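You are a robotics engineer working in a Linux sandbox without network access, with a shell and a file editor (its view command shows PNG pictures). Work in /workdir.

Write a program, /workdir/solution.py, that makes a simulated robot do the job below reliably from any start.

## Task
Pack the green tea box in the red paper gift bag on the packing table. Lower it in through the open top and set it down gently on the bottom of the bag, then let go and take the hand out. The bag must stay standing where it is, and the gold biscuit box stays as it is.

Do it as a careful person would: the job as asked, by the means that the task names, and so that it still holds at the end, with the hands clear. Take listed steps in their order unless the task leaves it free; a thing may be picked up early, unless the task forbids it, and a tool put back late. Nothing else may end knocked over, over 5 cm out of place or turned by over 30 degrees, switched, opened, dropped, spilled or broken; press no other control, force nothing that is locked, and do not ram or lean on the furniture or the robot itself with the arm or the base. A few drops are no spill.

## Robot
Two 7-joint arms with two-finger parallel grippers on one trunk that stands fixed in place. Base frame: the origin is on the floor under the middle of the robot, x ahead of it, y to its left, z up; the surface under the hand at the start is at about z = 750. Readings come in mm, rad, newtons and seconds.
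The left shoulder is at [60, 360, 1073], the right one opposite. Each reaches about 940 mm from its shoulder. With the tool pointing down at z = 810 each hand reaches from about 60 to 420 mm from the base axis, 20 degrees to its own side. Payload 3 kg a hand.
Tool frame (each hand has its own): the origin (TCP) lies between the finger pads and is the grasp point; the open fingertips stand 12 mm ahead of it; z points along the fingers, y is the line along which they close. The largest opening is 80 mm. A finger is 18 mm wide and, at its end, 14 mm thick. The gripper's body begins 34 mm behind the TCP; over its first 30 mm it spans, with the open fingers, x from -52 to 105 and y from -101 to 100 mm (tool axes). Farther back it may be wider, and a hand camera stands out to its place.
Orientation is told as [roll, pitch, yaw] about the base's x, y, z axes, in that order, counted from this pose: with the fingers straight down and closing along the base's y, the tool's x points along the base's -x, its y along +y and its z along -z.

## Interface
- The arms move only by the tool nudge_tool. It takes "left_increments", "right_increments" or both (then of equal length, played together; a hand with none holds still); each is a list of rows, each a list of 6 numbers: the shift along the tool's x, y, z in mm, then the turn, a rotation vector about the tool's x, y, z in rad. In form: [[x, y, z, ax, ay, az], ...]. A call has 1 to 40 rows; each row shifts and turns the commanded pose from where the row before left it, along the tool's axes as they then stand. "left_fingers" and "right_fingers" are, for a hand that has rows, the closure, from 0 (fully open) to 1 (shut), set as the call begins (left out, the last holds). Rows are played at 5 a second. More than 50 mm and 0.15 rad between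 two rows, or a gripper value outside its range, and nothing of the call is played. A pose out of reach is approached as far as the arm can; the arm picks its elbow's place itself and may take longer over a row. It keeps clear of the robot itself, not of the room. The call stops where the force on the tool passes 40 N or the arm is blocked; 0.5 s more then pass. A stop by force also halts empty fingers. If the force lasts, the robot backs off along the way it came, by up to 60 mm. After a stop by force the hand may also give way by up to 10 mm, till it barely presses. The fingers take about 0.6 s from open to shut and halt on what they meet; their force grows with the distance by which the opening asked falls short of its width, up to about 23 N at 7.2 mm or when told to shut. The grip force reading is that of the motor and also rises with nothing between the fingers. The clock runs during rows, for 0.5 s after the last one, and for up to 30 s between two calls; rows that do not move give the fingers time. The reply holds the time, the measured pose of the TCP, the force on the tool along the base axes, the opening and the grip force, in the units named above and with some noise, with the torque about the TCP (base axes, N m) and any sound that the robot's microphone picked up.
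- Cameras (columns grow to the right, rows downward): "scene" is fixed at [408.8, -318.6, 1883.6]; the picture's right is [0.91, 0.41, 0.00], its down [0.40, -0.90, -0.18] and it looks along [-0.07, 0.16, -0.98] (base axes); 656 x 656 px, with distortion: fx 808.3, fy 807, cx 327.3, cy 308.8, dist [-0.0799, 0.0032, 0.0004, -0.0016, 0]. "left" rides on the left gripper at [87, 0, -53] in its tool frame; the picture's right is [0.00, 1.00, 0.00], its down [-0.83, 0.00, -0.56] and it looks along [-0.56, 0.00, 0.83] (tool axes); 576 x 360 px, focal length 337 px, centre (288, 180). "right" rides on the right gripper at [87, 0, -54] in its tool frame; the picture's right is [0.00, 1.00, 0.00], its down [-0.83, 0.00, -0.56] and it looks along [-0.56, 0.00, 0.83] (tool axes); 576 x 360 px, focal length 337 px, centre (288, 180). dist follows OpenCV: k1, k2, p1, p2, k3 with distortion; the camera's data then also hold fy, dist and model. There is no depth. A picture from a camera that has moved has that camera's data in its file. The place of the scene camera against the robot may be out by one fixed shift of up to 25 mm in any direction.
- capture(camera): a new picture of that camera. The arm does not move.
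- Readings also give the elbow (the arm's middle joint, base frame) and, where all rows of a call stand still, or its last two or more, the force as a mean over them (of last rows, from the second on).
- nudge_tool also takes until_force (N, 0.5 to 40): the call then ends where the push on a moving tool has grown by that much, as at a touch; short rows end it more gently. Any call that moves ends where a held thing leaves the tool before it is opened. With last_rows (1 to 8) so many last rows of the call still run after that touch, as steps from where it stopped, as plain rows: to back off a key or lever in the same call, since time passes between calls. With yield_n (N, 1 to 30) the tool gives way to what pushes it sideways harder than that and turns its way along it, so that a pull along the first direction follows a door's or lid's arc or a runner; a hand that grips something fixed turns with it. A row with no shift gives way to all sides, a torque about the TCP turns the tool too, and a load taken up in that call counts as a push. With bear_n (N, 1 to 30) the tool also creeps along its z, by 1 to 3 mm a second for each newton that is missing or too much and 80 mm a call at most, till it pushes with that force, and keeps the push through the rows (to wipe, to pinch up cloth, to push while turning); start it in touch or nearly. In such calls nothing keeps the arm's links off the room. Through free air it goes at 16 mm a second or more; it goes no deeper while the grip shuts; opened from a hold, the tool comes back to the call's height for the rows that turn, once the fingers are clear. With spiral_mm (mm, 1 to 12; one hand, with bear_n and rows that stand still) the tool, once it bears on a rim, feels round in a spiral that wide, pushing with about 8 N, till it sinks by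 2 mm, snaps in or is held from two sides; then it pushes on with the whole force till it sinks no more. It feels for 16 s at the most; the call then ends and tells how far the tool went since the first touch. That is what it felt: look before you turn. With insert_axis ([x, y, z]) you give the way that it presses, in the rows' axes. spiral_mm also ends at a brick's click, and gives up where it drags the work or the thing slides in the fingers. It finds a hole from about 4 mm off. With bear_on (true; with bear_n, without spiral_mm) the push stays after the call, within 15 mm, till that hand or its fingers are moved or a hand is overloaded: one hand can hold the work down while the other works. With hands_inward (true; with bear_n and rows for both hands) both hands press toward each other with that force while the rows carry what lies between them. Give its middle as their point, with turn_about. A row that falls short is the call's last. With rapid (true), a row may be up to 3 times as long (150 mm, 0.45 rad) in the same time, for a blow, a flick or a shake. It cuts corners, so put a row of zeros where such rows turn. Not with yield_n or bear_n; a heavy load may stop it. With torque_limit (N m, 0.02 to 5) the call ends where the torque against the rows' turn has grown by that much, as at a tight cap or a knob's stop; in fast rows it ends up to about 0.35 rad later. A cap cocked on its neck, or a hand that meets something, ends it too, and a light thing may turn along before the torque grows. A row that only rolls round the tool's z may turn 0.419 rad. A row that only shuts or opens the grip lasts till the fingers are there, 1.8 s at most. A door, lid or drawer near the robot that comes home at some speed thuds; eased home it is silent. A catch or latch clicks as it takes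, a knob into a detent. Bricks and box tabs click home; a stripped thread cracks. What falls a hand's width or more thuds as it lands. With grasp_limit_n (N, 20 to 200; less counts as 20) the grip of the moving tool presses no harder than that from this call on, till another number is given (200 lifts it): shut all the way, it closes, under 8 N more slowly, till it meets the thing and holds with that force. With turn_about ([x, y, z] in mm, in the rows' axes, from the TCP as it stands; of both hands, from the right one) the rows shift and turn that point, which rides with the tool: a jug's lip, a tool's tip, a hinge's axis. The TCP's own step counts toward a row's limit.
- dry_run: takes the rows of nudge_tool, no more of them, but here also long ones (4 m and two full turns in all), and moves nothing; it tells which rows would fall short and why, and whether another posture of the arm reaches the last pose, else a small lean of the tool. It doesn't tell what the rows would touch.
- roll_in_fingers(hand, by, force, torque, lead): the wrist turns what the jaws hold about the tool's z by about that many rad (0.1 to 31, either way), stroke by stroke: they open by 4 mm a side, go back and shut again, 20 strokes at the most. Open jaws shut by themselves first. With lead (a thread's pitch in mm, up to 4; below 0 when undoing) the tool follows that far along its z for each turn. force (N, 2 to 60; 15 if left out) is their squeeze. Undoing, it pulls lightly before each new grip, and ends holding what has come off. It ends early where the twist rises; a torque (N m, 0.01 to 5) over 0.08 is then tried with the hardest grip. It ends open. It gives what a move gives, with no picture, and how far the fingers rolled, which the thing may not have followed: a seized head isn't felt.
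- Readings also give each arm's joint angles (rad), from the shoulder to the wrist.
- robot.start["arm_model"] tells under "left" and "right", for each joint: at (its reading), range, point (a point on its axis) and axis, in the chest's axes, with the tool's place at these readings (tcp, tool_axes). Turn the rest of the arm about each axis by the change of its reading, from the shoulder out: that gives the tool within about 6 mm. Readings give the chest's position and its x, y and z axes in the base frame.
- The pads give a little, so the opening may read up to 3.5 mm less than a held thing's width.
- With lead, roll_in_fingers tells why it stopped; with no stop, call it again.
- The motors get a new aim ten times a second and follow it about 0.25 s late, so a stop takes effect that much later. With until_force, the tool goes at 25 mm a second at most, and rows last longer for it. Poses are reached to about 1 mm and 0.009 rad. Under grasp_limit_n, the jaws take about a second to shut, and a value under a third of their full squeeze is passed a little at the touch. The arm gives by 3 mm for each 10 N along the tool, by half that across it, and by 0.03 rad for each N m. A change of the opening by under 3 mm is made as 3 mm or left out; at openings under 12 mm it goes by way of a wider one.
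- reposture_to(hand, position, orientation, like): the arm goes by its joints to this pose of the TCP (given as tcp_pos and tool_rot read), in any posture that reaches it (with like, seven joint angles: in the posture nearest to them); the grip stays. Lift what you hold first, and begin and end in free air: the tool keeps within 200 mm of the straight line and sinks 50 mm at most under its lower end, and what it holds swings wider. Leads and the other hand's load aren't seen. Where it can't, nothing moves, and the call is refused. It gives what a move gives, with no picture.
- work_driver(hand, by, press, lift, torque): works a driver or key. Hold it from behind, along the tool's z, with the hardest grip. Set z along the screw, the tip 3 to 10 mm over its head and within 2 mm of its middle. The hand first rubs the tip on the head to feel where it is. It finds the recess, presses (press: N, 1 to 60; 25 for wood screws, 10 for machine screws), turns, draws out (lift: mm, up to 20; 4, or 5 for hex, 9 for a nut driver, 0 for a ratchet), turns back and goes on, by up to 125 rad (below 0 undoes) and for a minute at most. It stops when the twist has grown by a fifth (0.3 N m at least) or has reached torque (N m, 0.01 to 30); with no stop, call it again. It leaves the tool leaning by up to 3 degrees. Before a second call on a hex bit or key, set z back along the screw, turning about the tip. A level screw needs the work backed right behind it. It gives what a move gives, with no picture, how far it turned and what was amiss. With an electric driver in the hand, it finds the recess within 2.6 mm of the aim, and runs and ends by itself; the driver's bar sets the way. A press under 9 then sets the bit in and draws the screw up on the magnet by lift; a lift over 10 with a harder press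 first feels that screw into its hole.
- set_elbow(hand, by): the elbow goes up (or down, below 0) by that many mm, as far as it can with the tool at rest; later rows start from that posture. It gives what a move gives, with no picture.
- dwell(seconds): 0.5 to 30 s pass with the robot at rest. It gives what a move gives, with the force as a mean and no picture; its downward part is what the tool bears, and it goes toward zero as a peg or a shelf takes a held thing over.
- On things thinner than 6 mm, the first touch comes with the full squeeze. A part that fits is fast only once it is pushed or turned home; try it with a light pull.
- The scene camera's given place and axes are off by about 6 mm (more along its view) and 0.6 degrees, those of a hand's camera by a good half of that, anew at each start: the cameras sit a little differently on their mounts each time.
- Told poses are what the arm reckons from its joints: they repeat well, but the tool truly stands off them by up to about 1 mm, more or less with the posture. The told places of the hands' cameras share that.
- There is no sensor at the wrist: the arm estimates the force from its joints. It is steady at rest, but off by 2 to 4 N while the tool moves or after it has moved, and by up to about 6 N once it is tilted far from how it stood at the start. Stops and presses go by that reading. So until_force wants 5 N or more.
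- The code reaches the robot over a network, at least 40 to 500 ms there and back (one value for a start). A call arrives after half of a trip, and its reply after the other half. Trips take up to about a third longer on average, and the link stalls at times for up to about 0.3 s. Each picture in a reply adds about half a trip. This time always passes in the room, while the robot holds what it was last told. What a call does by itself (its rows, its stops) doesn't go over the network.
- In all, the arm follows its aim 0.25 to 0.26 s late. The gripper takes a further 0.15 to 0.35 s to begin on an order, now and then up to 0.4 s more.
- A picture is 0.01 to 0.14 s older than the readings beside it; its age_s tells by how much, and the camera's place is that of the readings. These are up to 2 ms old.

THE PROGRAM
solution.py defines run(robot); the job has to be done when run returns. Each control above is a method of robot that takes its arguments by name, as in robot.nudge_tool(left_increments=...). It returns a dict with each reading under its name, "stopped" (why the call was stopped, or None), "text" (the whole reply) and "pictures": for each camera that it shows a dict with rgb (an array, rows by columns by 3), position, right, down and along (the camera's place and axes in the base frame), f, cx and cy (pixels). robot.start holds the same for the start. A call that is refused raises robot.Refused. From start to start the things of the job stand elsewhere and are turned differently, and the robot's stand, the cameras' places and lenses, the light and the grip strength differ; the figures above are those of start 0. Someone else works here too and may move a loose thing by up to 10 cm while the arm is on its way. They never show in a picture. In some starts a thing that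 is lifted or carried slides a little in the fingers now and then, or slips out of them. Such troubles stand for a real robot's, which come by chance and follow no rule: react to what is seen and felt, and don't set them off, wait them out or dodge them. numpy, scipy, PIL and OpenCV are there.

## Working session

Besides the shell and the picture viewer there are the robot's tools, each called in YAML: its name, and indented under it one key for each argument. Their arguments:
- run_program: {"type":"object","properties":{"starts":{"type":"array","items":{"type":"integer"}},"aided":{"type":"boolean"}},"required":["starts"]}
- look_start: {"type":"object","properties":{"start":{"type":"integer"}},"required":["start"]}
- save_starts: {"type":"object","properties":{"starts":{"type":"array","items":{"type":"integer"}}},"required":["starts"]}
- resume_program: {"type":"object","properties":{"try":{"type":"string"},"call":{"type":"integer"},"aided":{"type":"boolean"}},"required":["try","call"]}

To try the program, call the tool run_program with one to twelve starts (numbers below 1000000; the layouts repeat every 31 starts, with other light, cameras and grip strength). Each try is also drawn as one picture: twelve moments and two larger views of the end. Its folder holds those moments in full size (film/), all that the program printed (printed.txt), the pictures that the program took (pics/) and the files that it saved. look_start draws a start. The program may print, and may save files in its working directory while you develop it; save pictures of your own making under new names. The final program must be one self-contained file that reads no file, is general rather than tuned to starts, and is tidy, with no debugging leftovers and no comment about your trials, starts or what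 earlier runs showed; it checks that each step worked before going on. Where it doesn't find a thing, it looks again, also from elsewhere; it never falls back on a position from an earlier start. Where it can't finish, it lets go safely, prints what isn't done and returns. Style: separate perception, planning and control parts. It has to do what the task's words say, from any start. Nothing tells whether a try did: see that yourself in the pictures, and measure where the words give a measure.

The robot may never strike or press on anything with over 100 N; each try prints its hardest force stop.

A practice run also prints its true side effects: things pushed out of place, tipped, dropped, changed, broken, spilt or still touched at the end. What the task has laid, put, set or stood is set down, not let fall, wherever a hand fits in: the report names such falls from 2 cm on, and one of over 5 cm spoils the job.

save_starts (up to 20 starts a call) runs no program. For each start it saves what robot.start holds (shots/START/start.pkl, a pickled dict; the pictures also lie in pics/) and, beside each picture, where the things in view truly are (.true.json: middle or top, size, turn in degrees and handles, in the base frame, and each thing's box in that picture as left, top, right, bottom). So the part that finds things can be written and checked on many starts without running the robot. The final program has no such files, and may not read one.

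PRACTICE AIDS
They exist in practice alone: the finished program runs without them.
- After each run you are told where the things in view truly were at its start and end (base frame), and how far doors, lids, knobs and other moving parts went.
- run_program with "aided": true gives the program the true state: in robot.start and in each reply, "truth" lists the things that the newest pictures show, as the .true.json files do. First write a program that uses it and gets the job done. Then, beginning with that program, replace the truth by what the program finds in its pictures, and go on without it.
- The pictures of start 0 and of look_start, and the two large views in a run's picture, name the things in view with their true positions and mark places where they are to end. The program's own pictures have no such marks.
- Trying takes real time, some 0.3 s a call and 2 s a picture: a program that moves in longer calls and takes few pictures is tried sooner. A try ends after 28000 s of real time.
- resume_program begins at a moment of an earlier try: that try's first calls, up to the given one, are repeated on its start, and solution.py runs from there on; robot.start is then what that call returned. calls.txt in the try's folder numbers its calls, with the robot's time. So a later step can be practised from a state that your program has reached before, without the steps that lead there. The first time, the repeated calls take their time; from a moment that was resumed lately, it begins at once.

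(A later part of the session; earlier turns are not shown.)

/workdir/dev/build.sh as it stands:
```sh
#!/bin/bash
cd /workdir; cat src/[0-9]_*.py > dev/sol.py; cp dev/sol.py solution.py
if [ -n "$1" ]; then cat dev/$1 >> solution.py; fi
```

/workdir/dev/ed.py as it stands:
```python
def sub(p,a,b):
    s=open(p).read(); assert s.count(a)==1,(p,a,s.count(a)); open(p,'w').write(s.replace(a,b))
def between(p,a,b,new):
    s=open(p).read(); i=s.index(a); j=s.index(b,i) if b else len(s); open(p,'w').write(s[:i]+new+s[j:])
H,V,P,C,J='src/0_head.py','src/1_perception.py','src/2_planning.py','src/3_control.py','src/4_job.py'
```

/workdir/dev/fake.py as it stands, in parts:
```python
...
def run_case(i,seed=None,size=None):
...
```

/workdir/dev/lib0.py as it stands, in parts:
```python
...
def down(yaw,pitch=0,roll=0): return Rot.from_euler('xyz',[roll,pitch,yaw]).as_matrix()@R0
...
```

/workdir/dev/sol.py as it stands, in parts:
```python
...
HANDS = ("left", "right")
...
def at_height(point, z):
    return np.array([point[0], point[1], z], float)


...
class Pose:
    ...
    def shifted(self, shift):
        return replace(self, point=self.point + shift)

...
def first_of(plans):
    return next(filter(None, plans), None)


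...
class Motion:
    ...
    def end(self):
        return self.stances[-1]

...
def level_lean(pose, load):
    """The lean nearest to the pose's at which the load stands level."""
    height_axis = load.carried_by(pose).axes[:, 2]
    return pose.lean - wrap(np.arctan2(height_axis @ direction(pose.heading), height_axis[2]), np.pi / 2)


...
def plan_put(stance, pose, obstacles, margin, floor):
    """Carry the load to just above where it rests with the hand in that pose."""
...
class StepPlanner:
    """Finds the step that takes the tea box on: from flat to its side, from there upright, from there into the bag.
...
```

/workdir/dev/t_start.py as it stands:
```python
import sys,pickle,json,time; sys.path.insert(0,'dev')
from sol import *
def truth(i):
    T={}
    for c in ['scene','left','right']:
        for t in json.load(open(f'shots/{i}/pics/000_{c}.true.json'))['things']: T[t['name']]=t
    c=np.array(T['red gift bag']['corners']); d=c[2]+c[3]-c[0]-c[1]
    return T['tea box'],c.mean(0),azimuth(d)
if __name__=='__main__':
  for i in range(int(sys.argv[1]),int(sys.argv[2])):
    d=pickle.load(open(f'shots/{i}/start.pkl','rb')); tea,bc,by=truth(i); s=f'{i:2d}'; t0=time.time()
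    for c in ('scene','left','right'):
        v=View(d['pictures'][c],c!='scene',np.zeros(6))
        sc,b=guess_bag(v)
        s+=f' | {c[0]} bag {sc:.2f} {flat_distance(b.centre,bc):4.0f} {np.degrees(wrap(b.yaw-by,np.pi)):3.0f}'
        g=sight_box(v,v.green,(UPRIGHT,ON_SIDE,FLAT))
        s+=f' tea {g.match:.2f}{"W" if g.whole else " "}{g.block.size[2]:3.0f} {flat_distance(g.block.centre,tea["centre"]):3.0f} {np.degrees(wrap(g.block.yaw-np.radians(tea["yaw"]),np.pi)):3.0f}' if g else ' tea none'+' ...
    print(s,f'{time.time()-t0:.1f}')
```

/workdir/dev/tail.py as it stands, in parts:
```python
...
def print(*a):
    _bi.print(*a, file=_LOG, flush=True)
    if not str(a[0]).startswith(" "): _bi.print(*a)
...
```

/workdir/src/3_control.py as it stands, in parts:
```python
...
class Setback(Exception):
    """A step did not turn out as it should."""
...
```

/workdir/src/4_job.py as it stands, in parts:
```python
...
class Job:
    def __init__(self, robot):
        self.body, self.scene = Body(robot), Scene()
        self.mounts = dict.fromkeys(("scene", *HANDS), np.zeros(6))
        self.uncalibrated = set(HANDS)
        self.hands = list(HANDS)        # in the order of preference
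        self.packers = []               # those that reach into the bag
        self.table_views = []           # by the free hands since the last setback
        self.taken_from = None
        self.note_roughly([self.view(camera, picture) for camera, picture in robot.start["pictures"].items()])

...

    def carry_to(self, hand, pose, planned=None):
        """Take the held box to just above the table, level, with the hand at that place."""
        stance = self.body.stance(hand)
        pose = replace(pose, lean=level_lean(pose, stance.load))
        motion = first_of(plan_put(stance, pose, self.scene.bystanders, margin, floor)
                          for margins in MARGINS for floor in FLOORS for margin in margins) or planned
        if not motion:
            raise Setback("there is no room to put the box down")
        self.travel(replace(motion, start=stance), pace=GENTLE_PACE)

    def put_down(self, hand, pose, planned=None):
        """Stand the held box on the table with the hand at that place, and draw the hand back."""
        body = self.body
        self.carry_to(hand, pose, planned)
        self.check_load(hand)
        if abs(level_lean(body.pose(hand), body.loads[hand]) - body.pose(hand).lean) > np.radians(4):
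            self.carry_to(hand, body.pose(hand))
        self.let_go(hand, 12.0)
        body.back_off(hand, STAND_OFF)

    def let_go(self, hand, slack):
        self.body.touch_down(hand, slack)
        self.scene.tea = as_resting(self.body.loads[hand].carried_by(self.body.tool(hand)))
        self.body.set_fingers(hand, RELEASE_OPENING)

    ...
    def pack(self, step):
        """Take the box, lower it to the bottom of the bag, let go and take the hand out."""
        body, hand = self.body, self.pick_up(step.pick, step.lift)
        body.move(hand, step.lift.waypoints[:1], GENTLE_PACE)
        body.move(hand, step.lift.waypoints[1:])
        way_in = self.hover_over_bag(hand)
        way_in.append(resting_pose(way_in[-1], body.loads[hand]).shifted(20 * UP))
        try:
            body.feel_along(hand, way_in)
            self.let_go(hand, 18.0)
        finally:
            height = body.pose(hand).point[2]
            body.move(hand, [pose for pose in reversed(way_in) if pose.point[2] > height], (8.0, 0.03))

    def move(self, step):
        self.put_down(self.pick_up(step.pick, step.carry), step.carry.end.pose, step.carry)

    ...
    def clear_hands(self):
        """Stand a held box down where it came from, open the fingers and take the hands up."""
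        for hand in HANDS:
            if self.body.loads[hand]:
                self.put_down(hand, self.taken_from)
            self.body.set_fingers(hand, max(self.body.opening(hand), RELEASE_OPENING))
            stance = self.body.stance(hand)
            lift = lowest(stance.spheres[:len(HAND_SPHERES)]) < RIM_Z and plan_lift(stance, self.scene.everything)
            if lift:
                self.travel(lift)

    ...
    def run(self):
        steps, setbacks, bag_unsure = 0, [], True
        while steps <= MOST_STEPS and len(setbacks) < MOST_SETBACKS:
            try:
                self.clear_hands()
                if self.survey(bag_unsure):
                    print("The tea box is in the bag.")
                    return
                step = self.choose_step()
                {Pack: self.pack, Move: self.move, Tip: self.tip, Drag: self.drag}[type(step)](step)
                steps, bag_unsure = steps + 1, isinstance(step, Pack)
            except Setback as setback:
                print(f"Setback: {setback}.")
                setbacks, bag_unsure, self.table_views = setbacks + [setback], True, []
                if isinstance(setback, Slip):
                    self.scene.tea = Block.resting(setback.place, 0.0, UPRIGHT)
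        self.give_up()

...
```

```bash
cd /workdir; python3 - <<'E'
import sys; sys.path.insert(0,'dev')
from ed import *
sub(J,'''    def carry_to(self, hand, pose, planned=None):
        """Take the held box to just above the table, level, with the hand at that place."""
        stance = self.body.stance(hand)
        pose = replace(pose, lean=level_lean(pose, stance.load))
        motion = first_of(plan_put(stance, pose, self.scene.bystanders, margin, floor)
                          for margins in MARGINS for floor in FLOORS for margin in margins) or planned
''','''    def carry_to(self, hand, poses, planned=None):
        """Take the held box to just above the table, level, with the hand at the first of these places that will do."""
        stance = self.body.stance(hand)
        level = (replace(pose, lean=level_lean(pose, stance.load)) for pose in poses)
        motion = first_of(plan_put(stance, pose, self.scene.bystanders, margin, floor)
                          for pose in level for margins in MARGINS for floor in FLOORS for margin in margins) or planned
''')
sub(J,'''    def put_down(self, hand, pose, planned=None):
        """Stand the held box on the table with the hand at that place, and draw the hand back."""
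        body = self.body
        self.carry_to(hand, pose, planned)
''','''    def put_down(self, hand, poses, planned=None):
        """Stand the held box on the table with the hand at one of these places, and draw the hand back."""
        body = self.body
        self.carry_to(hand, poses, planned)
''')
sub(J,"self.carry_to(hand, body.pose(hand))","self.carry_to(hand, [body.pose(hand)])")
sub(J,"step.carry), step.carry.end.pose, step.carry)","step.carry), [step.carry.end.pose], step.carry)")
sub(J,'''        """Stand a held box down where it came from, open the fingers and take the hands up."""
        for hand in HANDS:
            if self.body.loads[hand]:
                self.put_down(hand, self.taken_from)
''','''        """Stand a held box down, open the fingers and take the hands up."""
        for hand in HANDS:
            if self.body.loads[hand]:
                self.put_down(hand, poses_to_put_back(self.body.stance(hand), self.taken_from, self.scene))
''')
sub(J,'''            self.let_go(hand, 18.0)
''','''            self.let_go(hand, 18.0)
            self.set_down_in_bag = True
''')
sub(J,'''        self.taken_from = None
''','''        self.taken_from = None          # the hand's pose at the last grasp
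        self.set_down_in_bag = False
''')
sub(J,'''                    print("The tea box is in the bag.")
''','''                    print("The tea box is packed in the bag." if self.set_down_in_bag else
                          "Not done: the tea box is in the bag, but it fell in and was not set down.")
''')
s=open(P).read().rstrip('\n')+'''


def poses_to_put_back(stance, taken_from, scene):
    """Where a held box can be let go: where it came from, or else at the nearest free places."""
    yield taken_from
    endings = StepPlanner([stance], [stance.chain.hand]).endings(stance, level_lean(taken_from, stance.load), scene)
    yield from (pose for pose, _ in islice(endings, 20))


'''
open(P,'w').write(s)
E
grep -n "in the bag\|is in" dev/fake.py dev/many.sh; cat dev/many.sh; bash dev/build.sh tail.py; sed -n 1,200p dev/fake.py
```

```text
dev/fake.py:93:    print(f"{i:2d} {first}:",' | '.join(OUT).replace('The tea box is in the bag.','OK'),f'{time.time()-t:.0f}s',flush=True)
#!/bin/bash
# many.sh "seed size" ... : all layouts for each, two at a time; results in /tmp/many_*.txt
cd /workdir; export OMP_NUM_THREADS=1 OPENBLAS_NUM_THREADS=1
[ "$1" = n ] && { shift; python3 dev/fake.py 0-31 | cut -c1-200; }
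printf '%s\n' "$@" | xargs -P 2 -I{} bash -c 'timeout 1500 python3 dev/fake.py 0-31 {} > "/tmp/many_$(echo {} | tr -d " ").txt" 2>&1'
for a in "$@"; do f="/tmp/many_$(echo $a | tr -d ' ').txt"; echo "== $a: $(grep -c 'OK [0-9]*s' $f) OK"; grep 'Setback\|Not done\|Error\| [0-9][0-9][0-9]s$' $f | cut -c1-420; done
"""Kinematic stand-in for the robot: perception replaced by truth."""
import sys,pickle,json,time,os; sys.path.insert(0,'dev')
import sol
from sol import *
from t_start import truth
np.set_printoptions(suppress=True,linewidth=200,precision=0)
def layout(i):
    f=f'dev/lay_{i}.pkl'
    if not os.path.exists(f):
        d=pickle.load(open(f'shots/{i}/start.pkl','rb')); tea,bc,by=truth(i); S=[]
        for c in ('scene','left','right'):
            v=View(d['pictures'][c],c!='scene',np.zeros(6)); S.append(sight_box(v,v.gold,(UPRIGHT,)))
        gold=best_box(S,0.4)
        known={2:(650,-203),3:(738,230),4:(730,-70),5:(559,230),6:(784,-70),7:(528,330),8:(547,-20),9:(650,-55),10:(650,400),11:(584,-120),12:(539,-70)}
        if i in known: gold=Block.resting(known[i],np.pi/2,UPRIGHT)
        if direction(by+np.pi/2)@bc<0: by+=np.pi
        d=dict(d,pictures={})
        pickle.dump((d,bc,by,tea['centre'],np.radians(tea['yaw']),gold.centre,gold.yaw),open(f,'wb'))
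    d,bc,by,tc,ty,gc,gy=pickle.load(open(f,'rb'))
    return d,Scene(Bag(at_height(bc,RIM_Z),by),Block.resting(tc,ty,UPRIGHT),Block.resting(gc,gy,UPRIGHT))
for _i in range(40): layout(_i)
class World: pass
W=World()
class FakeView:
    def __init__(s,*a): s.green='g'; s.gold='o'
    def mounted(s,m): return s
class FakeClutter(Clutter):
    def __init__(s,views,tea):
        g=level_grid(s.CELL,TABLE_Z); p=g.reshape(-1,3); q=(p-W.origin)@W.axes; s.corner,s.rooms=g[0,0,:2],[]
        for lv in s.LEVELS[:-1]-TABLE_Z:
            bare=(q[:,0]>-300)&(q[:,0]<520)&(q[:,1]<790)&(q[:,1]>-490)&(np.linalg.norm(p-tea.centre,axis=1)<480)
            for b in W.others:
                if b.size[2]+15>lv: bare&=b.distance(p+UP)>6
            bare&=(W.bag.block.distance(p+UP)>5)&(W.gold.distance(p+UP)>15)
            bare|=tea.distance(p)<20
            s.rooms.append(s.CELL*cv2.distanceTransform(bare.reshape(g.shape[:2]).astype(np.uint8),cv2.DIST_L2,5))
sol.View=FakeView; sol.Clutter=FakeClutter; sol.fit_mount=lambda *a:np.zeros(6)
sol.guess_bag=lambda v:(1.0,W.bag); sol.fit_rim=lambda *a:RimFit(W.bag,1,1000,200)
sol.sight_box=lambda v,c,s:Sighting(W.tea if c=='g' else W.gold,1.0,True)
sol.refit_box=lambda *a:Sighting(W.tea,1.0,True); sol.sight_held_box=lambda v,t,e:e
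class Robot:
    class Refused(Exception): pass
    def __init__(s,d):
        s.start=dict(d,pictures={'scene':{1:1}}); s.r=dict(d); s.b=Body(s); s.held=None; s.rows=0; s.heldrows=0
    def capture(s,camera): return {'pictures':{camera:{1:1}}}
    def reposture_to(s,hand,like,position,orientation):
        OUT.append(f"rep{np.abs(np.array(like)-s.r[hand+'_joint angles']).max():.1f}"); s.r=dict(s.r,stopped=None); s.r[hand+'_joint angles']=like; return s.r
    def nudge_tool(s,**k):
        h='left' if 'left_increments' in k else 'right'; s.b.readings=s.r; T=s.b.tool(h); q=s.b.joints(h); ch=copy(s.b.chains[h]); ch.low=ch.low-0.1; ch.high=ch.high+0.1
        r=dict(s.r,stopped=None)
        if h+'_fingers' in k:
            w=80*(1-k[h+'_fingers'])
            if w<1: w=44; s.held=(h,W.tea.seen_from(T))
            elif s.held and s.held[0]==h: W.tea=as_resting(s.held[1].carried_by(T)); s.held=None
            r[h+'_gripper_width']=w
        for row in k[h+'_increments']:
            N=Frame(T.point+T.axes@row[:3],T.axes@turn_matrix(row[3:])); q2=ch.track(q,N)
            if q2 is None or np.any((q2<ch.low)|(q2>ch.high)): print('   short'); break
            T,q=N,q2; s.rows+=1
            if s.held and s.held[0]==h:
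                z=s.held[1].carried_by(T).corners[:,2].min()
                if z<TABLE_Z+1 and k.get('until_force'): r['stopped']='touch'; break
        if k.get('until_force')==TOUCH_FORCE and not s.held: r['stopped']='touch'
        r[h+'_tcp_pos']=T.point; r[h+'_tool_rot']=Rotation.from_matrix(T.axes@TOOL_AT_ZERO).as_euler('xyz'); r[h+'_joint angles']=q
        s.r=r; return r
def show(b): return f"{b.centre[:2]} y{np.degrees(wrap(b.yaw,np.pi)):.0f} h{b.size[2]:.0f}"
class J(Job):
    def choose_step(s):
        t=time.time(); st=super().choose_step(); t=time.time()-t
        if isinstance(st,(Tip,Drag)): OUT.append(f"{type(st).__name__} {st.stroke.hand[0]} g{gap_to(st.stroke.spheres,s.scene.bystanders):.0f} {t:.0f}s"+(f" ln{np.degrees(st.stroke.end.pose.lean):.0f} {show(st.after)}" if isinstance(st,Drag) else ''))
        else:
            g=st.pick.grip; o=f"{type(st).__name__} {st.pick.approach.hand[0]} ln{np.degrees(g.lean):.0f} o{g.offset:.0f} w{g.opening:.0f} g{gap_to(st.pick.descent.spheres,s.scene.bystanders):.0f} {t:.0f}s"
            OUT.append(o)
        return st
    def tip(s,st): super().tip(st); W.tea=st.after
    def drag(s,st): super().drag(st); W.tea=st.after
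    def travel(s,m,*then,pace=None):
        if m.start.load and pace: OUT.append(f"(up{max(x.load.carried_by(x.pose).corners[:,2].min() for x in m.stances)-750:.0f} d{flat_distance(m.start.pose.point,m.end.pose.point):.0f})")
        super().travel(m,*then,pace=pace)
OUT=[]; sol.MOST_SETBACKS=int(os.environ.get("SB",2))
def run_case(i,seed=None,size=None):
    d,sc=layout(i%31); d=dict(layout(i)[0]); W.bag,W.tea,W.gold=sc.bag,sc.tea,sc.gold
    W.axes=yaw_matrix(np.round((sc.bag.yaw+np.pi/2)/(np.pi/4))*np.pi/4); W.origin=at_height(sc.bag.centre,TABLE_Z)-(50 if i%31 in (8,24) else 0)*W.axes[:,0]
    W.others=[Block.resting(W.origin+W.axes@[x,y,0],azimuth(W.axes[:,0])+a,sz) for x,y,a,sz in ((5,615,0,(45,45,78)),(-30,485,1.5,(140,16,16)),(30,730,0,(140,110,20)),(170,715,0,(80,130,2)))]
    if seed is not None:
        rng=np.random.default_rng(seed*100+i)
        while True:
            base=sc.tea.centre+(size!=UPRIGHT)*max(rng.uniform(-0.7,0.9),0)*(sc.bag.point(0,-60,0)-sc.tea.centre)
            r=rng.uniform(20,100 if size==UPRIGHT else 160); t=Block.resting(base+r*direction(rng.uniform(0,7)),rng.uniform(0,7),size)
            if gap_to(edge_spheres(t),[W.bag.block,W.gold,*W.others])>0 and -300<((t.corners-W.origin)@W.axes)[:,0].min(): W.tea=t; break
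    OUT.clear(); first=show(W.tea); sol.print=lambda *a:OUT.append(str(a[0])); t=time.time()
    J(Robot(d)).run()
    print(f"{i:2d} {first}:",' | '.join(OUT).replace('The tea box is in the bag.','OK'),f'{time.time()-t:.0f}s',flush=True)
if __name__=='__main__':
    a=sys.argv[1:]; ids=[int(x) for x in a[0].split(',')] if ',' in a[0] else range(*map(int,a[0].split('-')))
    for i in ids:
        run_case(i,*((int(a[1]),{'u':UPRIGHT,'s':ON_SIDE,'f':FLAT}[a[2]]) if len(a)>1 else ()))
```

```bash
cd /workdir; sed -i "s/replace('The tea box is in the bag.','OK')/replace('The tea box is packed in the bag.','OK')/" dev/fake.py
cat > dev/t_back.py <<'E'
import sys; sys.path.insert(0,'dev')
import fake, sol
from fake import *
h=Job.hover_over_bag
def hov(s,hand):
    if not getattr(s,'once',0):
        s.once=1; s.taken_from=s.taken_from.shifted(at_height(s.scene.bag.centre-s.taken_from.point,0)); raise Setback('test')
    return h(s,hand)
Job.hover_over_bag=hov
for i in range(0,31,2): run_case(i)
E
OMP_NUM_THREADS=1 timeout 550 python3 dev/t_back.py | cut -c1-230
```

```text
 0 [333. -70.] y-90 h130: Pack r ln22 o28 w70 g32 0s | Setback: test. | (up341 d25) | Pack r ln22 o28 w70 g53 0s | OK 1s
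 2 [ 479. -167.] y-75 h130: Move r ln-50 o18 w70 g39 1s | (up20 d75) | Pack r ln22 o28 w70 g20 0s | Setback: test. | (up341 d21) | Pack r ln22 o28 w70 g27 0s | OK 2s
 4 [454. -18.] y-41 h130: Pack r ln22 o28 w70 g37 0s | Setback: test. | (up341 d55) | Pack r ln22 o28 w70 g43 0s | OK 1s
 6 [746.  35.] y-29 h130: Move r ln-20 o0 w70 g32 1s | (up20 d136) | Pack r ln22 o28 w70 g64 0s | Setback: test. | (up341 d21) | Pack r ln22 o28 w70 g28 0s | OK 2s
 8 [397. -20.] y-90 h130: Pack r ln22 o28 w70 g28 0s | Setback: test. | (up341 d20) | Pack r ln22 o28 w70 g42 0s | OK 1s
10 [731. 359.] y-70 h130: Pack l ln22 o28 w70 g17 0s | Setback: test. | (up341 d111) | Move l ln-35 o0 w70 g16 1s | (up20 d0) | Pack l ln22 o28 w70 g27 0s | OK 2s
12 [470. -90.] y86 h130: Move r ln-20 o18 w54 g1 2s | (up20 d87) | Pack r ln22 o28 w70 g48 0s | Setback: test. | (up341 d30) | Move r ln0 o0 w70 g14 1s | (up20 d0) | Pack r ln22 o28 w70 g37 0s | OK 3s
14 [480.  -5.] y32 h130: Pack r ln22 o28 w70 g68 0s | Setback: test. | (up341 d101) | Pack r ln22 o28 w70 g33 0s | OK 1s
16 [584. 335.] y15 h130: Pack l ln22 o28 w54 g12 0s | Setback: test. | (up341 d61) | Pack l ln22 o28 w70 g38 0s | OK 1s
18 [567.  50.] y-25 h130: Pack r ln22 o28 w70 g44 0s | Setback: test. | (up341 d17) | Pack r ln22 o28 w70 g59 0s | OK 1s
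20 [ 319. -120.] y-90 h130: Pack r ln22 o28 w70 g40 0s | rep0.3 | Setback: test. | (up341 d14) | Pack r ln22 o28 w70 g62 0s | OK 1s
22 [632.   4.] y43 h130: Pack r ln22 o28 w70 g28 0s | Setback: test. | (up341 d12) | Pack r ln22 o28 w70 g22 0s | OK 1s
24 [515. 140.] y67 h130: Move l ln20 o0 w54 g9 1s | (up20 d94) | Pack l ln22 o28 w70 g32 0s | Setback: test. | (up341 d30) | Pack r ln22 o28 w70 g32 0s | OK 2s
26 [331. -70.] y-90 h130: Pack r ln22 o28 w70 g32 0s | Setback: test. | (up341 d23) | Pack r ln22 o28 w70 g46 0s | OK 1s
28 [538. 642.] y-83 h130: Pack l ln22 o28 w70 g21 0s | Setback: test. | (up341 d63) | Pack l ln22 o28 w70 g70 0s | OK 1s
30 [524. -60.] y-26 h130: Move r ln0 o-35 w70 g13 1s | (up20 d45) | Pack r ln22 o28 w70 g19 0s | Setback: test. | (up341 d128) | Pack r ln22 o28 w70 g70 0s | OK 2s
```

run_program:
  starts: [94,105,107,110,113,115,116,117,119,120,122,123]

```text
start 94: the program ran to its end; ended at 91 s after 24 calls; force stops 0; side effects: none; picture: runs/042_start94/film.png
truly, at the start (base frame, mm): tea box middle [813.0, 361.0, 815.0], turned -135.0 degrees; red gift bag middle [743.0, 35.0, 883.0]; red cord middle [701.0, 83.0, 1009.0]
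truly, at the end (base frame, mm): tea box middle [692.0, 10.0, 816.0], turned -43.0 degrees; red gift bag middle [743.0, 34.0, 883.0]; red cord middle [701.0, 83.0, 1009.0]
Pack h130 l ln22 o28 w70 gap40
The tea box is packed in the bag.

start 105: the program ran to its end; ended at 169 s after 55 calls; force stops 0; side effects: none; picture: runs/042_start105/film.png
truly, at the start (base frame, mm): tea box middle [470.0, -90.0, 815.0], turned -94.0 degrees; red gift bag middle [501.0, -350.0, 883.0]; red cord middle [437.0, -346.0, 1009.0]
truly, at the end (base frame, mm): tea box middle [492.0, -295.0, 816.0], turned -8.0 degrees; red gift bag middle [501.0, -350.0, 883.0]; red cord middle [437.0, -347.0, 1009.0]; red cord middle [582.0, -355.0, 928.0]
Move h130 l ln0 o0 w54 gap2 to [400. -30.]
Setback: the box slipped out of the fingers.
Move h130 r ln0 o18 w70 gap17 to [371.3  18. ]
Pack h130 r ln22 o28 w70 gap60
The tea box is packed in the bag.

start 107: the program ran to its end; ended at 74 s after 24 calls; force stops 0; side effects: none; picture: runs/042_start107/film.png
truly, at the start (base frame, mm): tea box middle [480.0, -5.0, 815.0], turned -148.0 degrees; red gift bag middle [501.0, -350.0, 883.0]; red cord middle [437.0, -346.0, 1009.0]
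truly, at the end (base frame, mm): tea box middle [496.0, -295.0, 816.0], turned 172.0 degrees; red gift bag middle [501.0, -350.0, 883.0]; red cord middle [437.0, -346.0, 1009.0]
Pack h130 r ln22 o28 w70 gap69
The tea box is packed in the bag.

start 110: the program ran to its end; ended at 442 s after 155 calls; force stops 1, the hardest at 40 N; side effects: none; picture: runs/042_start110/film.png
truly, at the start (base frame, mm): tea box middle [589.0, -96.0, 815.0], turned -111.0 degrees; red gift bag middle [501.0, -350.0, 883.0]; red cord middle [437.0, -346.0, 1009.0]
truly, at the end (base frame, mm): tea box middle [490.0, -292.0, 816.0], turned 172.0 degrees; red gift bag middle [503.0, -350.0, 883.0]; red cord middle [439.0, -345.0, 1009.0]
Move h130 r ln-20 o18 w70 gap13 to [542.8 -43.5]
Move h130 r ln0 o18 w70 gap13 to [542.8 -13.5]
Pack h130 r ln22 o28 w70 gap20
Setback: the box slipped out of the fingers.
Drag l gap26 ln15 [568.1   5.8 772.5] y54.8 to [670.  120.  772.5] y-65.2
Drag r gap29 ln15 [597.6  35.5 772.5] y67.1 to [700.  150.  772.5] y-52.9
Drag r gap33 ln15 [686.5 128.3 772.5] y-81.7 to [610.   90.  772.5] y-51.7
Tip l gap45 ln0 [616.1  89.9 772.5] y-56.4 to [549.5  45.7 795. ] y-56.4
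Move h90 r ln-35 o45 w70 gap22 to [561.   47.1]
Setback: the box slipped out of the fingers.
Pack h130 r ln22 o28 w70 gap60
Setback: the box slipped out of the fingers.
Pack h130 r ln22 o28 w70 gap31
The tea box is packed in the bag.

start 113: the program ran to its end; ended at 82 s after 27 calls; force stops 0; side effects: none; picture: runs/042_start113/film.png
truly, at the start (base frame, mm): tea box middle [319.0, -120.0, 815.0], turned -90.0 degrees; red gift bag middle [501.0, -400.0, 883.0]; red cord middle [437.0, -396.0, 1009.0]
truly, at the end (base frame, mm): tea box middle [488.0, -343.0, 816.0], turned 172.0 degrees; red gift bag middle [501.0, -400.0, 883.0]; red cord middle [436.0, -397.0, 1009.0]
Pack h130 r ln22 o28 w70 gap43
The tea box is packed in the bag.

start 115: the program ran to its end; ended at 274 s after 99 calls; force stops 0; side effects: none; picture: runs/042_start115/film.png
truly, at the start (base frame, mm): tea box middle [632.0, 4.0, 815.0], turned 43.0 degrees; red gift bag middle [501.0, -350.0, 883.0]; red cord middle [437.0, -346.0, 1009.0]
truly, at the end (base frame, mm): tea box middle [494.0, -420.0, 816.0], turned 173.0 degrees; red gift bag middle [521.0, -372.0, 883.0]; red cord middle [458.0, -358.0, 1010.0]
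Pack h130 r ln22 o28 w70 gap29
Setback: the box slipped out of the fingers.
Pack h130 r ln22 o28 w70 gap20
Setback: the tea box has moved.
Drag l gap38 ln15 [792.7 -20.7 772.5] y2.5 to [670.   90.  772.5] y-27.5
Tip l gap37 ln0 [676.   88.8 772.5] y-24.6 to [709.2 161.5 795. ] y-24.6
Move h90 r ln-45 o45 w70 gap14 to [587.9  68.4]
Pack h130 r ln22 o28 w70 gap54
The tea box is packed in the bag.

start 116: the program ran to its end; ended at 80 s after 25 calls; force stops 0; side effects: none; picture: runs/042_start116/film.png
truly, at the start (base frame, mm): tea box middle [591.0, 124.0, 815.0], turned -92.0 degrees; red gift bag middle [501.0, -350.0, 883.0]; red cord middle [437.0, -346.0, 1009.0]
truly, at the end (base frame, mm): tea box middle [491.0, -294.0, 816.0], turned -8.0 degrees; red gift bag middle [501.0, -350.0, 883.0]; red cord middle [437.0, -347.0, 1009.0]
Pack h130 r ln22 o28 w70 gap49
The tea box is packed in the bag.

start 117: the program ran to its end; ended at 111 s after 41 calls; force stops 0; side effects: none; picture: runs/042_start117/film.png
truly, at the start (base frame, mm): tea box middle [515.0, 140.0, 815.0], turned -113.0 degrees; red gift bag middle [551.0, -100.0, 883.0]; red cord middle [487.0, -96.0, 1009.0]
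truly, at the end (base frame, mm): tea box middle [539.0, -42.0, 816.0], turned 172.0 degrees; red gift bag middle [551.0, -100.0, 883.0]; red cord middle [487.0, -97.0, 1009.0]
Move h130 l ln20 o0 w54 gap12 to [460. 210.]
Pack h130 l ln22 o28 w70 gap37
The tea box is packed in the bag.

start 119: the program ran to its end; ended at 79 s after 25 calls; force stops 0; side effects: none; picture: runs/042_start119/film.png
truly, at the start (base frame, mm): tea box middle [331.0, -70.0, 815.0], turned -90.0 degrees; red gift bag middle [501.0, -350.0, 883.0]; red cord middle [437.0, -346.0, 1009.0]
truly, at the end (base frame, mm): tea box middle [485.0, -294.0, 816.0], turned -9.0 degrees; red gift bag middle [501.0, -350.0, 883.0]; red cord middle [437.0, -347.0, 1009.0]
Pack h130 r ln22 o28 w70 gap34
The tea box is packed in the bag.

start 120: the program ran to its end; ended at 87 s after 27 calls; force stops 0; side effects: none; picture: runs/042_start120/film.png
truly, at the start (base frame, mm): tea box middle [314.0, -120.0, 815.0], turned -90.0 degrees; red gift bag middle [501.0, -400.0, 883.0]; red cord middle [437.0, -396.0, 1009.0]
truly, at the end (base frame, mm): tea box middle [488.0, -345.0, 816.0], turned 172.0 degrees; red gift bag middle [502.0, -400.0, 883.0]; red cord middle [438.0, -397.0, 1010.0]
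Pack h130 r ln22 o28 w70 gap43
The tea box is packed in the bag.

start 122: the program ran to its end; ended at 73 s after 23 calls; force stops 0; side effects: none; picture: runs/042_start122/film.png
truly, at the start (base frame, mm): tea box middle [593.0, -32.0, 815.0], turned 65.0 degrees; red gift bag middle [501.0, -350.0, 883.0]; red cord middle [437.0, -346.0, 1009.0]
truly, at the end (base frame, mm): tea box middle [488.0, -296.0, 816.0], turned 172.0 degrees; red gift bag middle [501.0, -350.0, 883.0]; red cord middle [437.0, -347.0, 1009.0]
Pack h130 r ln22 o28 w70 gap12
The tea box is packed in the bag.

start 123: the program ran to its end; ended at 222 s after 84 calls; force stops 0; side effects: none; picture: runs/042_start123/film.png
truly, at the start (base frame, mm): tea box middle [524.0, -60.0, 815.0], turned -26.0 degrees; red gift bag middle [501.0, -350.0, 883.0]; red cord middle [437.0, -346.0, 1009.0]; red cord middle [582.0, -355.0, 928.0]
truly, at the end (base frame, mm): tea box middle [492.0, -295.0, 816.0], turned 172.0 degrees; red gift bag middle [501.0, -350.0, 883.0]; red cord middle [437.0, -346.0, 1009.0]; red cord middle [582.0, -355.0, 928.0]
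Move h130 r ln-35 o0 w70 gap17 to [460. -60.]
Move h130 r ln-20 o0 w70 gap20 to [490. -60.]
Pack h130 r ln22 o28 w70 gap33
Setback: the box slipped out of the fingers.
Move h130 r ln0 o0 w70 gap34 to [490. -30.]
Pack h130 r ln22 o28 w70 gap35
The tea box is packed in the bag.
```

```bash
cd /workdir; cut -c1-200 runs/042_start115/log.txt | sed 's/ q\[[^]]*\]//' | head -90
```

```text
    fit_mount: [-0.2  2.  -2.6]
    fit_mount: [-3.1  2.2  2.9]
    sight_box: tea [621.9  20.1 815. ] y43.0 m0.84 True
    sight_box: tea [645.1  36.1 815. ] y-30.0 m0.40 False
    sight_box: tea [633.9   5.3 815. ] y43.3 m0.84 True
    sight_box: gold [ 635.6 -170.4  815. ] y90.0 m0.82 True
    sight_box: None
    sight_box: gold [ 649.9 -196.4  815. ] y-89.4 m0.83 True
  t4 r 8r [ 555.  -352.1 1269.2] hd178 ln-26 w80.2 F[1.3, 1.1, -1.0]  
  pic0 right
    fit_rim: [ 499.  -349.4 1046. ] y86.8 m0.98 len960 ends250
    sight_box: tea [629.9   4.  815. ] y43.8 m0.86 True
    plan_giving_way: [ 302.5  151.2 1326. ]
  t8 l 15r [ 301.6  150.8 1325.5] hd-180 ln0 w80.2 F[-0.4, 0.8, 0.8]  
  t12 r 14r [ 671.7  -34.3 1193. ] hd133 ln-26 w80.2 F[1.4, -0.2, -1.2]  
  pic1 right
    sight_box: tea [631.4   5.7 815. ] y43.2 m0.96 True
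    sight_box: gold [ 650.7 -191.5  815. ] y-89.0 m0.91 False
  t15 r 8r [ 650.5 -252.4 1194.1] hd91 ln-26 w80.2 F[0.7, -0.6, -0.3]  
  pic2 right
    sight_box: gold [ 649.6 -189.9  815. ] y89.7 m0.92 True
Pack h130 r ln22 o28 w70 gap29
  t17 r 4r [ 650.5 -252.2 1194.1] hd91 ln-26 w69.9 F[0.4, -0.8, -0.2]  
  t23 r 29r [628.    3.4 949.6] hd-137 ln22 w69.9 F[1.8, -0.9, -0.5]  
  pic3 right
    refit: [631.4   1.9 815. ] y43.5 m0.95
  t28 r 18r [651.6  21.4 870.5] hd-136 ln22 w69.9 F[1.8, 0.1, -0.9]  
  pic4 right
    sight_held_box: d[-2.1 -0.4  1.1] swing0.6
  t30 r 5r [651.8  21.2 870.8] hd-136 ln22 w43.3 F[2.4, -0.1, -0.8]  
  t31 r 6r [651.8  24.7 930.3] hd-137 ln22 w43.3 F[1.5, 0.4, -3.7]  
  t34 r 12r [ 652.    24.4 1211.7] hd-137 ln22 w43.3 F[3.0, 0.2, -3.5]  
    entry side -1 tw5 ease0 rim0.4
  t36 r 32r [ 628.7  -16.2 1212.4] hd-121 ln22 w25.5 F[1.6, 0.0, -1.1] stopped in row 5 (right hand): the held thing left the tool; the commanded pose is n
Setback: the box slipped out of the fingers.
  t38 r 4r [ 628.7  -16.3 1212.5] hd-121 ln22 w55.9 F[1.6, -0.2, -1.0]  
  t41 r 14r [ 554.1 -352.4 1270. ] hd177 ln-26 w55.9 F[1.4, 0.8, -0.7]  
  pic5 right
    fit_rim: [ 499.2 -349.6 1046. ] y86.8 m0.99 len990 ends280
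    sight_box: tea [709.2 -49.2 815. ] y-40.0 m0.33 False
  t45 r 14r [ 629.   -71.1 1192.9] hd90 ln-26 w55.9 F[1.4, -0.7, 0.1]  
  pic6 right
    sight_box: tea [724.1 -27.4 815. ] y-86.8 m0.53 True
  t48 r 8r [ 726.3  -82.3 1192.6] hd93 ln-25 w55.9 F[1.4, -0.3, -1.8]  
  pic7 right
    sight_box: tea [768.4  -4.9 815. ] y2.0 m0.77 True
    sight_box: gold [ 649.4 -190.5  815. ] y-88.7 m0.81 False
  t50 r 8r [ 650.  -244.8 1193.9] hd90 ln-26 w55.9 F[0.1, 0.1, -0.5]  
  pic8 right
    sight_box: gold [ 649.3 -189.9  815. ] y89.8 m0.90 True
Pack h130 r ln22 o28 w70 gap20
  t52 r 4r [ 650.  -244.8 1193.9] hd90 ln-26 w69.9 F[0.1, 0.3, -0.5]  
  t58 r 23r [764.6  -5.5 949.5] hd-178 ln22 w69.9 F[-0.4, 0.7, -1.1]  
  pic9 right
    refit: [761.4 -13.1 815. ] y2.8 m0.40
Setback: the tea box has moved.
  t59 r 5r [ 765.5   -6.4 1102.6] hd-178 ln22 w69.9 F[0.0, 0.6, -0.9]  
  t63 r 14r [ 555.2 -352.4 1270.4] hd177 ln-26 w69.9 F[1.9, 1.0, 0.0]  
  pic10 right
    fit_rim: [ 499.5 -349.6 1046. ] y86.8 m0.98 len985 ends275
    sight_box: tea [709.9 -49.2 815. ] y-40.0 m0.33 False
  t70 r 32r [ 714.5   -7.5 1191.9] hd2 ln-25 w69.9 F[1.4, -0.7, -0.2]  
  pic11 right
    sight_box: tea [792.7 -20.7 772.5] y2.5 m0.97 True
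    sight_box: gold [ 655.3 -193.   815. ] y-87.5 m0.75 True
Drag l gap38 ln15 [792.7 -20.7 772.5] y2.5 to [670.   90.  772.5] y-27.5
  t73 l 4r [ 301.6  150.7 1325.5] hd-180 ln0 w63.8 F[-0.7, 1.9, -0.1]  
    plan_giving_way: [ 341.5 -208.3 1326. ]
  t76 r 15r [ 341.6 -209.1 1324.7] hd2 ln-0 w69.9 F[2.1, 0.8, -0.3]  
  t82 l 25r [783.8  -7.6 892.1] hd123 ln15 w63.8 F[0.7, 2.1, 1.1]  
  pic12 left
    refit: [790.6 -20.9 772.5] y1.6 m0.99
  t86 l 14r [790.  -21.2 827.1] hd122 ln15 w63.8 F[0.1, 1.4, 0.9]  
  t90 l 19r [794.1 -26.2 809.1] hd122 ln15 w63.8 F[0.8, 1.5, 0.5] stopped in row 18 (left hand): the force on the tool changed by as much as was asked; the
  t98 l 40r [727.5  33.2 808.6] hd105 ln15 w63.8 F[4.4, -2.1, 13.8]  
  t105 l 32r [673.   83.2 808.5] hd92 ln15 w63.5 F[5.2, -2.4, 12.6]  
  t106 l 4r [669.  107.4 882.4] hd92 ln15 w63.8 F[0.5, 1.3, -0.1]  
  t108 l 7r [ 669.   108.7 1102.8] hd92 ln15 w63.8 F[0.4, 1.7, 0.4]  
    plan_giving_way: [ 355.8  237.9 1326. ]
  t112 l 15r [ 355.9  239.5 1325.5] hd149 ln0 w63.8 F[0.5, 0.7, 0.6]  
  t116 r 14r [ 625.8  113.2 1133.1] hd-27 ln-26 w69.9 F[1.8, 0.3, -1.3]  
  pic13 right
    sight_box: tea [676.   88.8 772.5] y-24.6 m0.98 True
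    sight_box: gold [ 654.3 -196.6  815. ] y-88.3 m0.94 False
Tip l gap37 ln0 [676.   88.8 772.5] y-24.6 to [709.2 161.5 795. ] y-24.6
  t118 l 4r [ 356.6  238.8 1325.4] hd149 ln0 w80.2 F[0.2, 1.8, 1.0]  
    plan_giving_way: [ 305.1 -154.6 1326. ]
  t122 r 15r [ 303.8 -154.9 1324.4] hd-27 ln0 w69.9 F[0.8, 0.3, 0.0]  
  t126 l 19r [669.9  76.  890. ] hd155 ln0 w80.2 F[-0.3, 2.4, 0.8]  
  pic14 left
```

View /workdir/runs/042_start115/film.png

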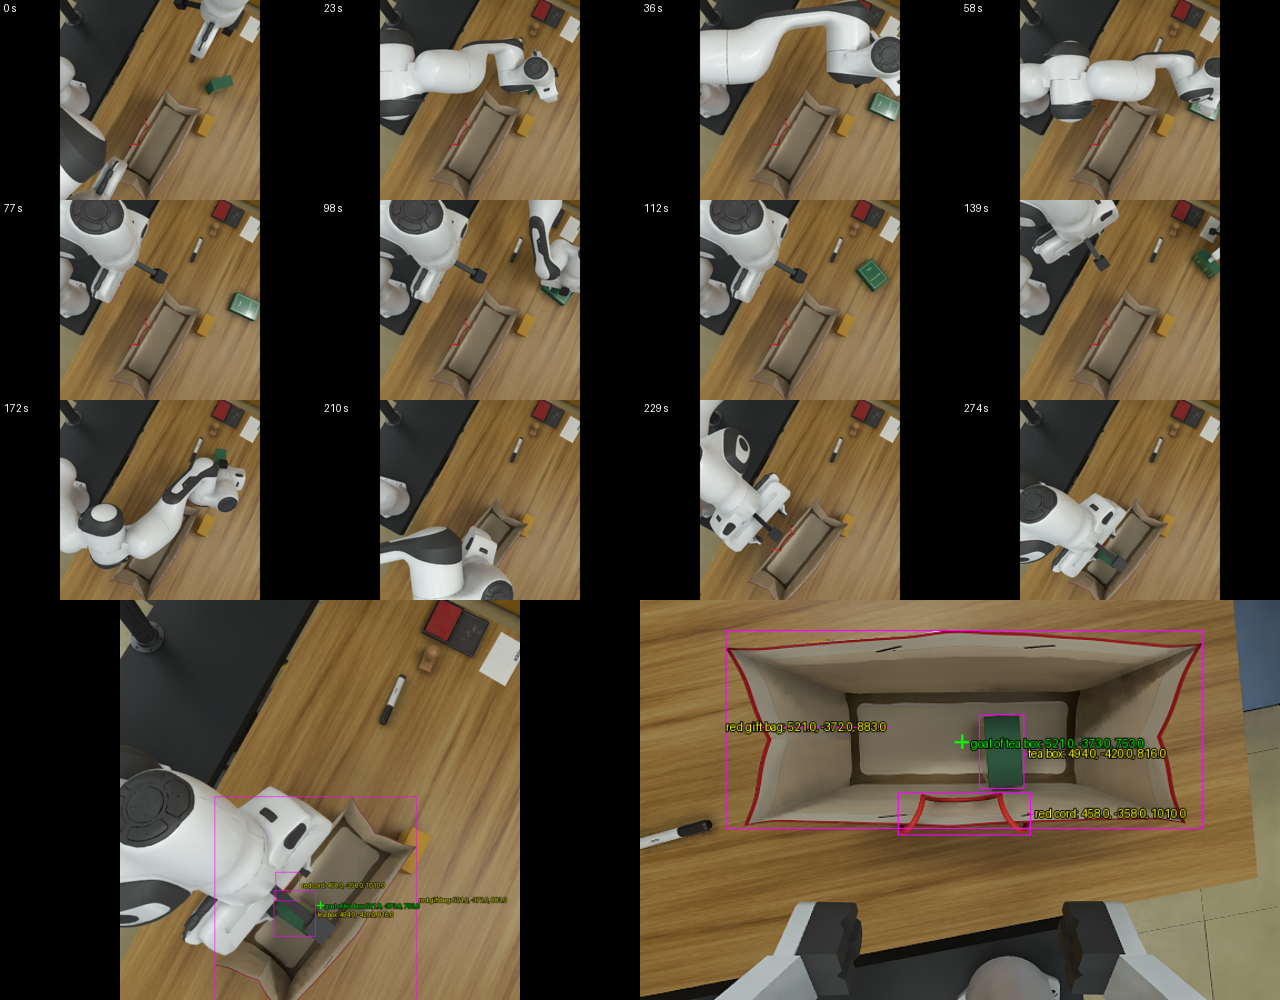

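```bash
cd /workdir; cut -c1-260 runs/042_start110/log.txt | sed 's/ q\[[^]]*\]//' | grep -v "sight_box\|fit_mount" | sed -n 45,150p
```

```text
  pic9 right
  t80 r 14r [ 652.6  -69.  1193.3] hd0 ln-26 w56.2 F[-0.4, 1.3, -0.7]  
  pic10 right
Pack h130 r ln22 o28 w70 gap20
  t83 r 4r [ 652.4  -68.7 1193.3] hd0 ln-26 w70.3 F[-0.6, 1.3, -0.7]  
  t88 r 17r [551.2 -30.6 949.8] hd-66 ln22 w70.3 F[-0.7, 1.2, 0.6]  
  pic11 right
    refit: [549.2 -26.9 815. ] y-66.9 m0.99
  t93 r 19r [538.2  -1.3 871.1] hd-67 ln22 w70.3 F[-0.7, 0.7, 1.4]  
  pic12 right
    sight_held_box: d[-1.   0.1  0.3] swing-0.0
  t95 r 5r [538.   -1.4 870.8] hd-67 ln22 w43.7 F[-0.4, 0.5, 1.1]  
  t97 r 6r [537.4  -1.1 930.2] hd-66 ln22 w43.7 F[-1.3, 1.5, -2.8]  
  t101 r 12r [ 540.3   -2.2 1212.3] hd-67 ln22 w43.7 F[-1.6, 0.7, -4.4]  
    entry side -1 tw5 ease0 rim-0.2
  t103 r 20r [ 512.9 -124.8 1211.7] hd-42 ln22 w0.0 F[0.5, 1.8, -1.3] stopped in row 9 (right hand): the held thing left the tool; the commanded pose is now the measured one TEXT right joints allow a turn about the 
Setback: the box slipped out of the fingers.
  t105 r 4r [ 513.1 -124.6 1211.5] hd-42 ln22 w56.2 F[0.0, 1.4, -0.7]  
  t109 r 14r [ 445.2 -347.3 1268.9] hd-3 ln-26 w56.2 F[0.2, 0.9, 0.0]  
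  pic13 right
    fit_rim: [ 503.3 -348.9 1046. ] y86.6 m0.99 len930 ends220
  t112 r 8r [ 458.  -124.3 1193.2] hd-0 ln-26 w56.2 F[0.0, 1.8, 1.1]  
  pic14 right
  t116 r 8r [ 524.5   38.6 1133.9] hd-35 ln-26 w56.2 F[2.2, 1.2, -0.4]  
  pic15 right
  t119 r 8r [ 653.3  -67.7 1194.1] hd-0 ln-26 w56.2 F[-1.4, 2.9, 0.4]  
  pic16 right
Drag l gap26 ln15 [568.1   5.8 772.5] y54.8 to [670.  120.  772.5] y-65.2
  t122 l 4r [ 374.1  301.1 1326.4] hd-150 ln0 w63.8 F[0.5, -1.3, 0.9]  
    plan_giving_way: [ 347.  -218.5 1326. ]
  t126 r 15r [ 347.1 -219.4 1326.1] hd-0 ln-0 w56.2 F[-0.6, 1.5, 0.1]  
  t132 l 25r [570.3  22.2 891.7] hd85 ln15 w63.8 F[0.6, 0.6, 1.6]  
  pic17 left
    refit: [565.8   4.2 772.5] y55.3 m1.00
  t136 l 14r [565.6   4.  827.2] hd85 ln15 w63.8 F[0.2, -1.7, -0.3]  
  t140 l 19r [565.6  -1.5 809.1] hd85 ln15 w63.8 F[-0.7, -1.5, 1.9] stopped in row 18 (left hand): the force on the tool changed by as much as was asked; the commanded pose now l 
  t145 l 40r [599.5  33.  809. ] hd105 ln15 w63.8 F[-1.4, -0.5, 3.5] stopped in row 23 (left hand): the force on the tool passed its limit at 40 N (the readings are from after the 
  t147 l 4r [593.8  54.7 889.4] hd105 ln15 w63.8 F[0.5, -1.7, -1.2]  
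  t149 l 6r [ 594.2   54.8 1103.3] hd105 ln15 w63.8 F[0.5, -1.3, 0.2]  
    plan_giving_way: [ 361.2  251.9 1326. ]
  t153 l 15r [ 361.4  252.1 1325.8] hd115 ln0 w63.8 F[-1.2, -0.4, 0.2]  
  t156 r 14r [ 547.1   55.2 1133.1] hd-16 ln-26 w56.2 F[0.4, 1.4, 1.2]  
  pic18 right
  t160 r 8r [ 653.3  -68.6 1193.3] hd0 ln-26 w56.2 F[-0.1, 2.2, 1.5]  
  pic19 right
Drag r gap29 ln15 [597.6  35.5 772.5] y67.1 to [700.  150.  772.5] y-52.9
  t163 r 4r [ 653.1  -68.2 1193.2] hd-0 ln-26 w64.2 F[0.4, 2.0, 1.2]  
  t171 r 37r [582.2  42.1 890.8] hd157 ln15 w64.2 F[0.0, 1.3, 1.8]  
  pic20 right
    refit: [595.1  34.7 772.5] y67.2 m1.00
  t175 r 13r [595.9  34.4 828.1] hd157 ln15 w64.2 F[-0.3, 1.2, 1.9]  
  t179 r 19r [601.1  33.2 809.1] hd157 ln15 w64.2 F[0.1, 0.8, 2.1] stopped in row 17 (right hand): the force on the tool changed by as much as was asked; the commanded pose now  
  t188 r 40r [666.  105.8 808.6] hd-165 ln15 w63.8 F[-1.5, -4.1, 11.1]  
  t194 r 24r [702.9 151.6 808.8] hd-143 ln15 w64.2 F[-4.3, -3.3, 10.1]  
  t195 r 4r [685.2 138.4 884.4] hd-142 ln15 w64.2 F[-0.3, 0.1, -1.4]  
  t197 r 6r [ 684.8  138.8 1103.3] hd-143 ln15 w64.2 F[-0.7, 0.7, -0.1]  
  t205 r 32r [ 656.2  116.6 1133. ] hd37 ln-26 w64.2 F[-2.4, 1.9, -0.9]  
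  pic21 right
  t208 r 8r [ 653.7  -69.4 1193.3] hd0 ln-25 w64.2 F[0.3, 1.2, 0.7]  
  pic22 right
Drag r gap33 ln15 [686.5 128.3 772.5] y-81.7 to [610.   90.  772.5] y-51.7
  t216 r 31r [670.5 126.5 891.3] hd-171 ln15 w64.2 F[0.4, 0.5, 1.0]  
  pic23 right
    refit: [685.1 125.9 772.5] y-81.6 m1.00
  t220 r 13r [685.7 126.3 827.9] hd-172 ln15 w64.2 F[-1.2, 0.9, 2.2]  
  t224 r 19r [690.5 127.8 809.1] hd-172 ln15 w64.2 F[-0.3, 1.2, 2.0] stopped in row 17 (right hand): the force on the tool changed by as much as was asked; the commanded pose now  
  t233 r 40r [618.3  91.9 808.5] hd-142 ln15 w64.2 F[5.5, 5.0, 13.6]  
  t234 r 4r [597.8  77.3 881.2] hd-142 ln15 w64.2 F[0.6, 1.4, 0.1]  
  t237 r 7r [ 598.1   78.  1103.7] hd-142 ln14 w64.2 F[0.4, 0.0, -1.2]  
    plan_giving_way: [ 374.8  417.4 1326. ]
  t239 l 9r [ 374.7  416.7 1326.1] hd144 ln-0 w63.8 F[-0.9, -1.4, 0.5]  
  t244 r 20r [ 580.9  134.4 1133.8] hd-52 ln-25 w64.2 F[1.2, 0.6, -1.6]  
  pic24 right
  t248 r 14r [ 653.6  -69.1 1193.9] hd0 ln-26 w64.2 F[0.5, 1.4, -0.2]  
  pic25 right
Tip l gap45 ln0 [616.1  89.9 772.5] y-56.4 to [549.5  45.7 795. ] y-56.4
  t252 l 4r [ 374.6  416.8 1326.2] hd144 ln-0 w80.2 F[-1.9, -1.3, 0.8]  
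    plan_giving_way: [ 347.2 -218.9 1326. ]
  t256 r 15r [ 346.5 -219.1 1325.5] hd0 ln-0 w64.2 F[-1.0, -0.1, 1.2]  
  t261 l 19r [631.2  98.6 891.5] hd124 ln0 w80.2 F[-1.8, -1.2, 1.4]  
  pic26 left
    refit: [614.3  91.  772.5] y-56.2 m1.00
  t266 l 18r [626.2 100.2 806.1] hd124 ln0 w80.2 F[0.0, -1.1, -0.8]  
  t274 l 40r [518.7  27.4 849.8] hd124 ln0 w80.2 F[-2.5, -0.4, 1.5]  
  t278 l 14r [518.6  27.1 919.4] hd124 ln0 w80.2 F[-0.2, -2.2, 1.8]  
  t280 l 6r [ 518.4   26.7 1128.1] hd124 ln0 w80.2 F[0.5, -1.0, 1.9]  
    plan_giving_way: [ 347.6  219.6 1326. ]
  t284 l 15r [ 348.   218.9 1326.1] hd-169 ln-0 w80.2 F[-0.6, -2.0, -0.3]  
  t288 r 14r [ 503.    14.5 1153.2] hd33 ln-25 w64.2 F[-0.2, 1.9, 0.2]  
  pic27 right
Move h90 r ln-35 o45 w70 gap22 to [561.   47.1]
  t292 r 4r [ 503.7   14.5 1153.1] hd33 ln-26 w70.3 F[-1.6, 2.1, 0.6]  
    plan_giving_way: [ 370.7  436.6 1326. ]
  t295 l 9r [ 371.1  437.2 1326.5] hd-129 ln0 w80.2 F[-1.5, -0.6, 1.9]  
  t301 r 25r [497.1 124.1 886.2] hd-56 ln-35 w70.3 F[0.9, -0.5, 1.1]  
  pic28 right
    refit: [551.1  45.7 795. ] y-56.1 m1.00
  t305 r 17r [526.9  83.8 818.8] hd-56 ln-35 w70.3 F[-0.8, 0.0, 2.2]  
  pic29 right
    sight_held_box: d[-0.8 -0.   0.7] swing-0.6
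  t308 r 5r [527.   83.8 819. ] hd-56 ln-35 w43.7 F[-0.9, -0.3, 2.4]  
  t317 r 40r [ 549.5   60.6 1030.4] hd-114 ln22 w43.7 F[-0.3, 1.3, -2.3]  
  t321 r 27r [562.3  47.5 966.5] hd-146 ln54 w0.0 F[0.4, 1.8, 2.0] stopped in row 19 (right hand): the held thing left the tool; the commanded pose is now the measured one TEXT right joints allow a turn about the 
Setback: the box slipped out of the fingers.
  t323 r 4r [562.5  47.4 966.4] hd-146 ln54 w55.5 F[0.4, 1.4, 1.9]  
  t325 r 5r [ 561.9   47.2 1145.1] hd-146 ln54 w55.5 F[-0.4, 2.4, -0.3]  
```

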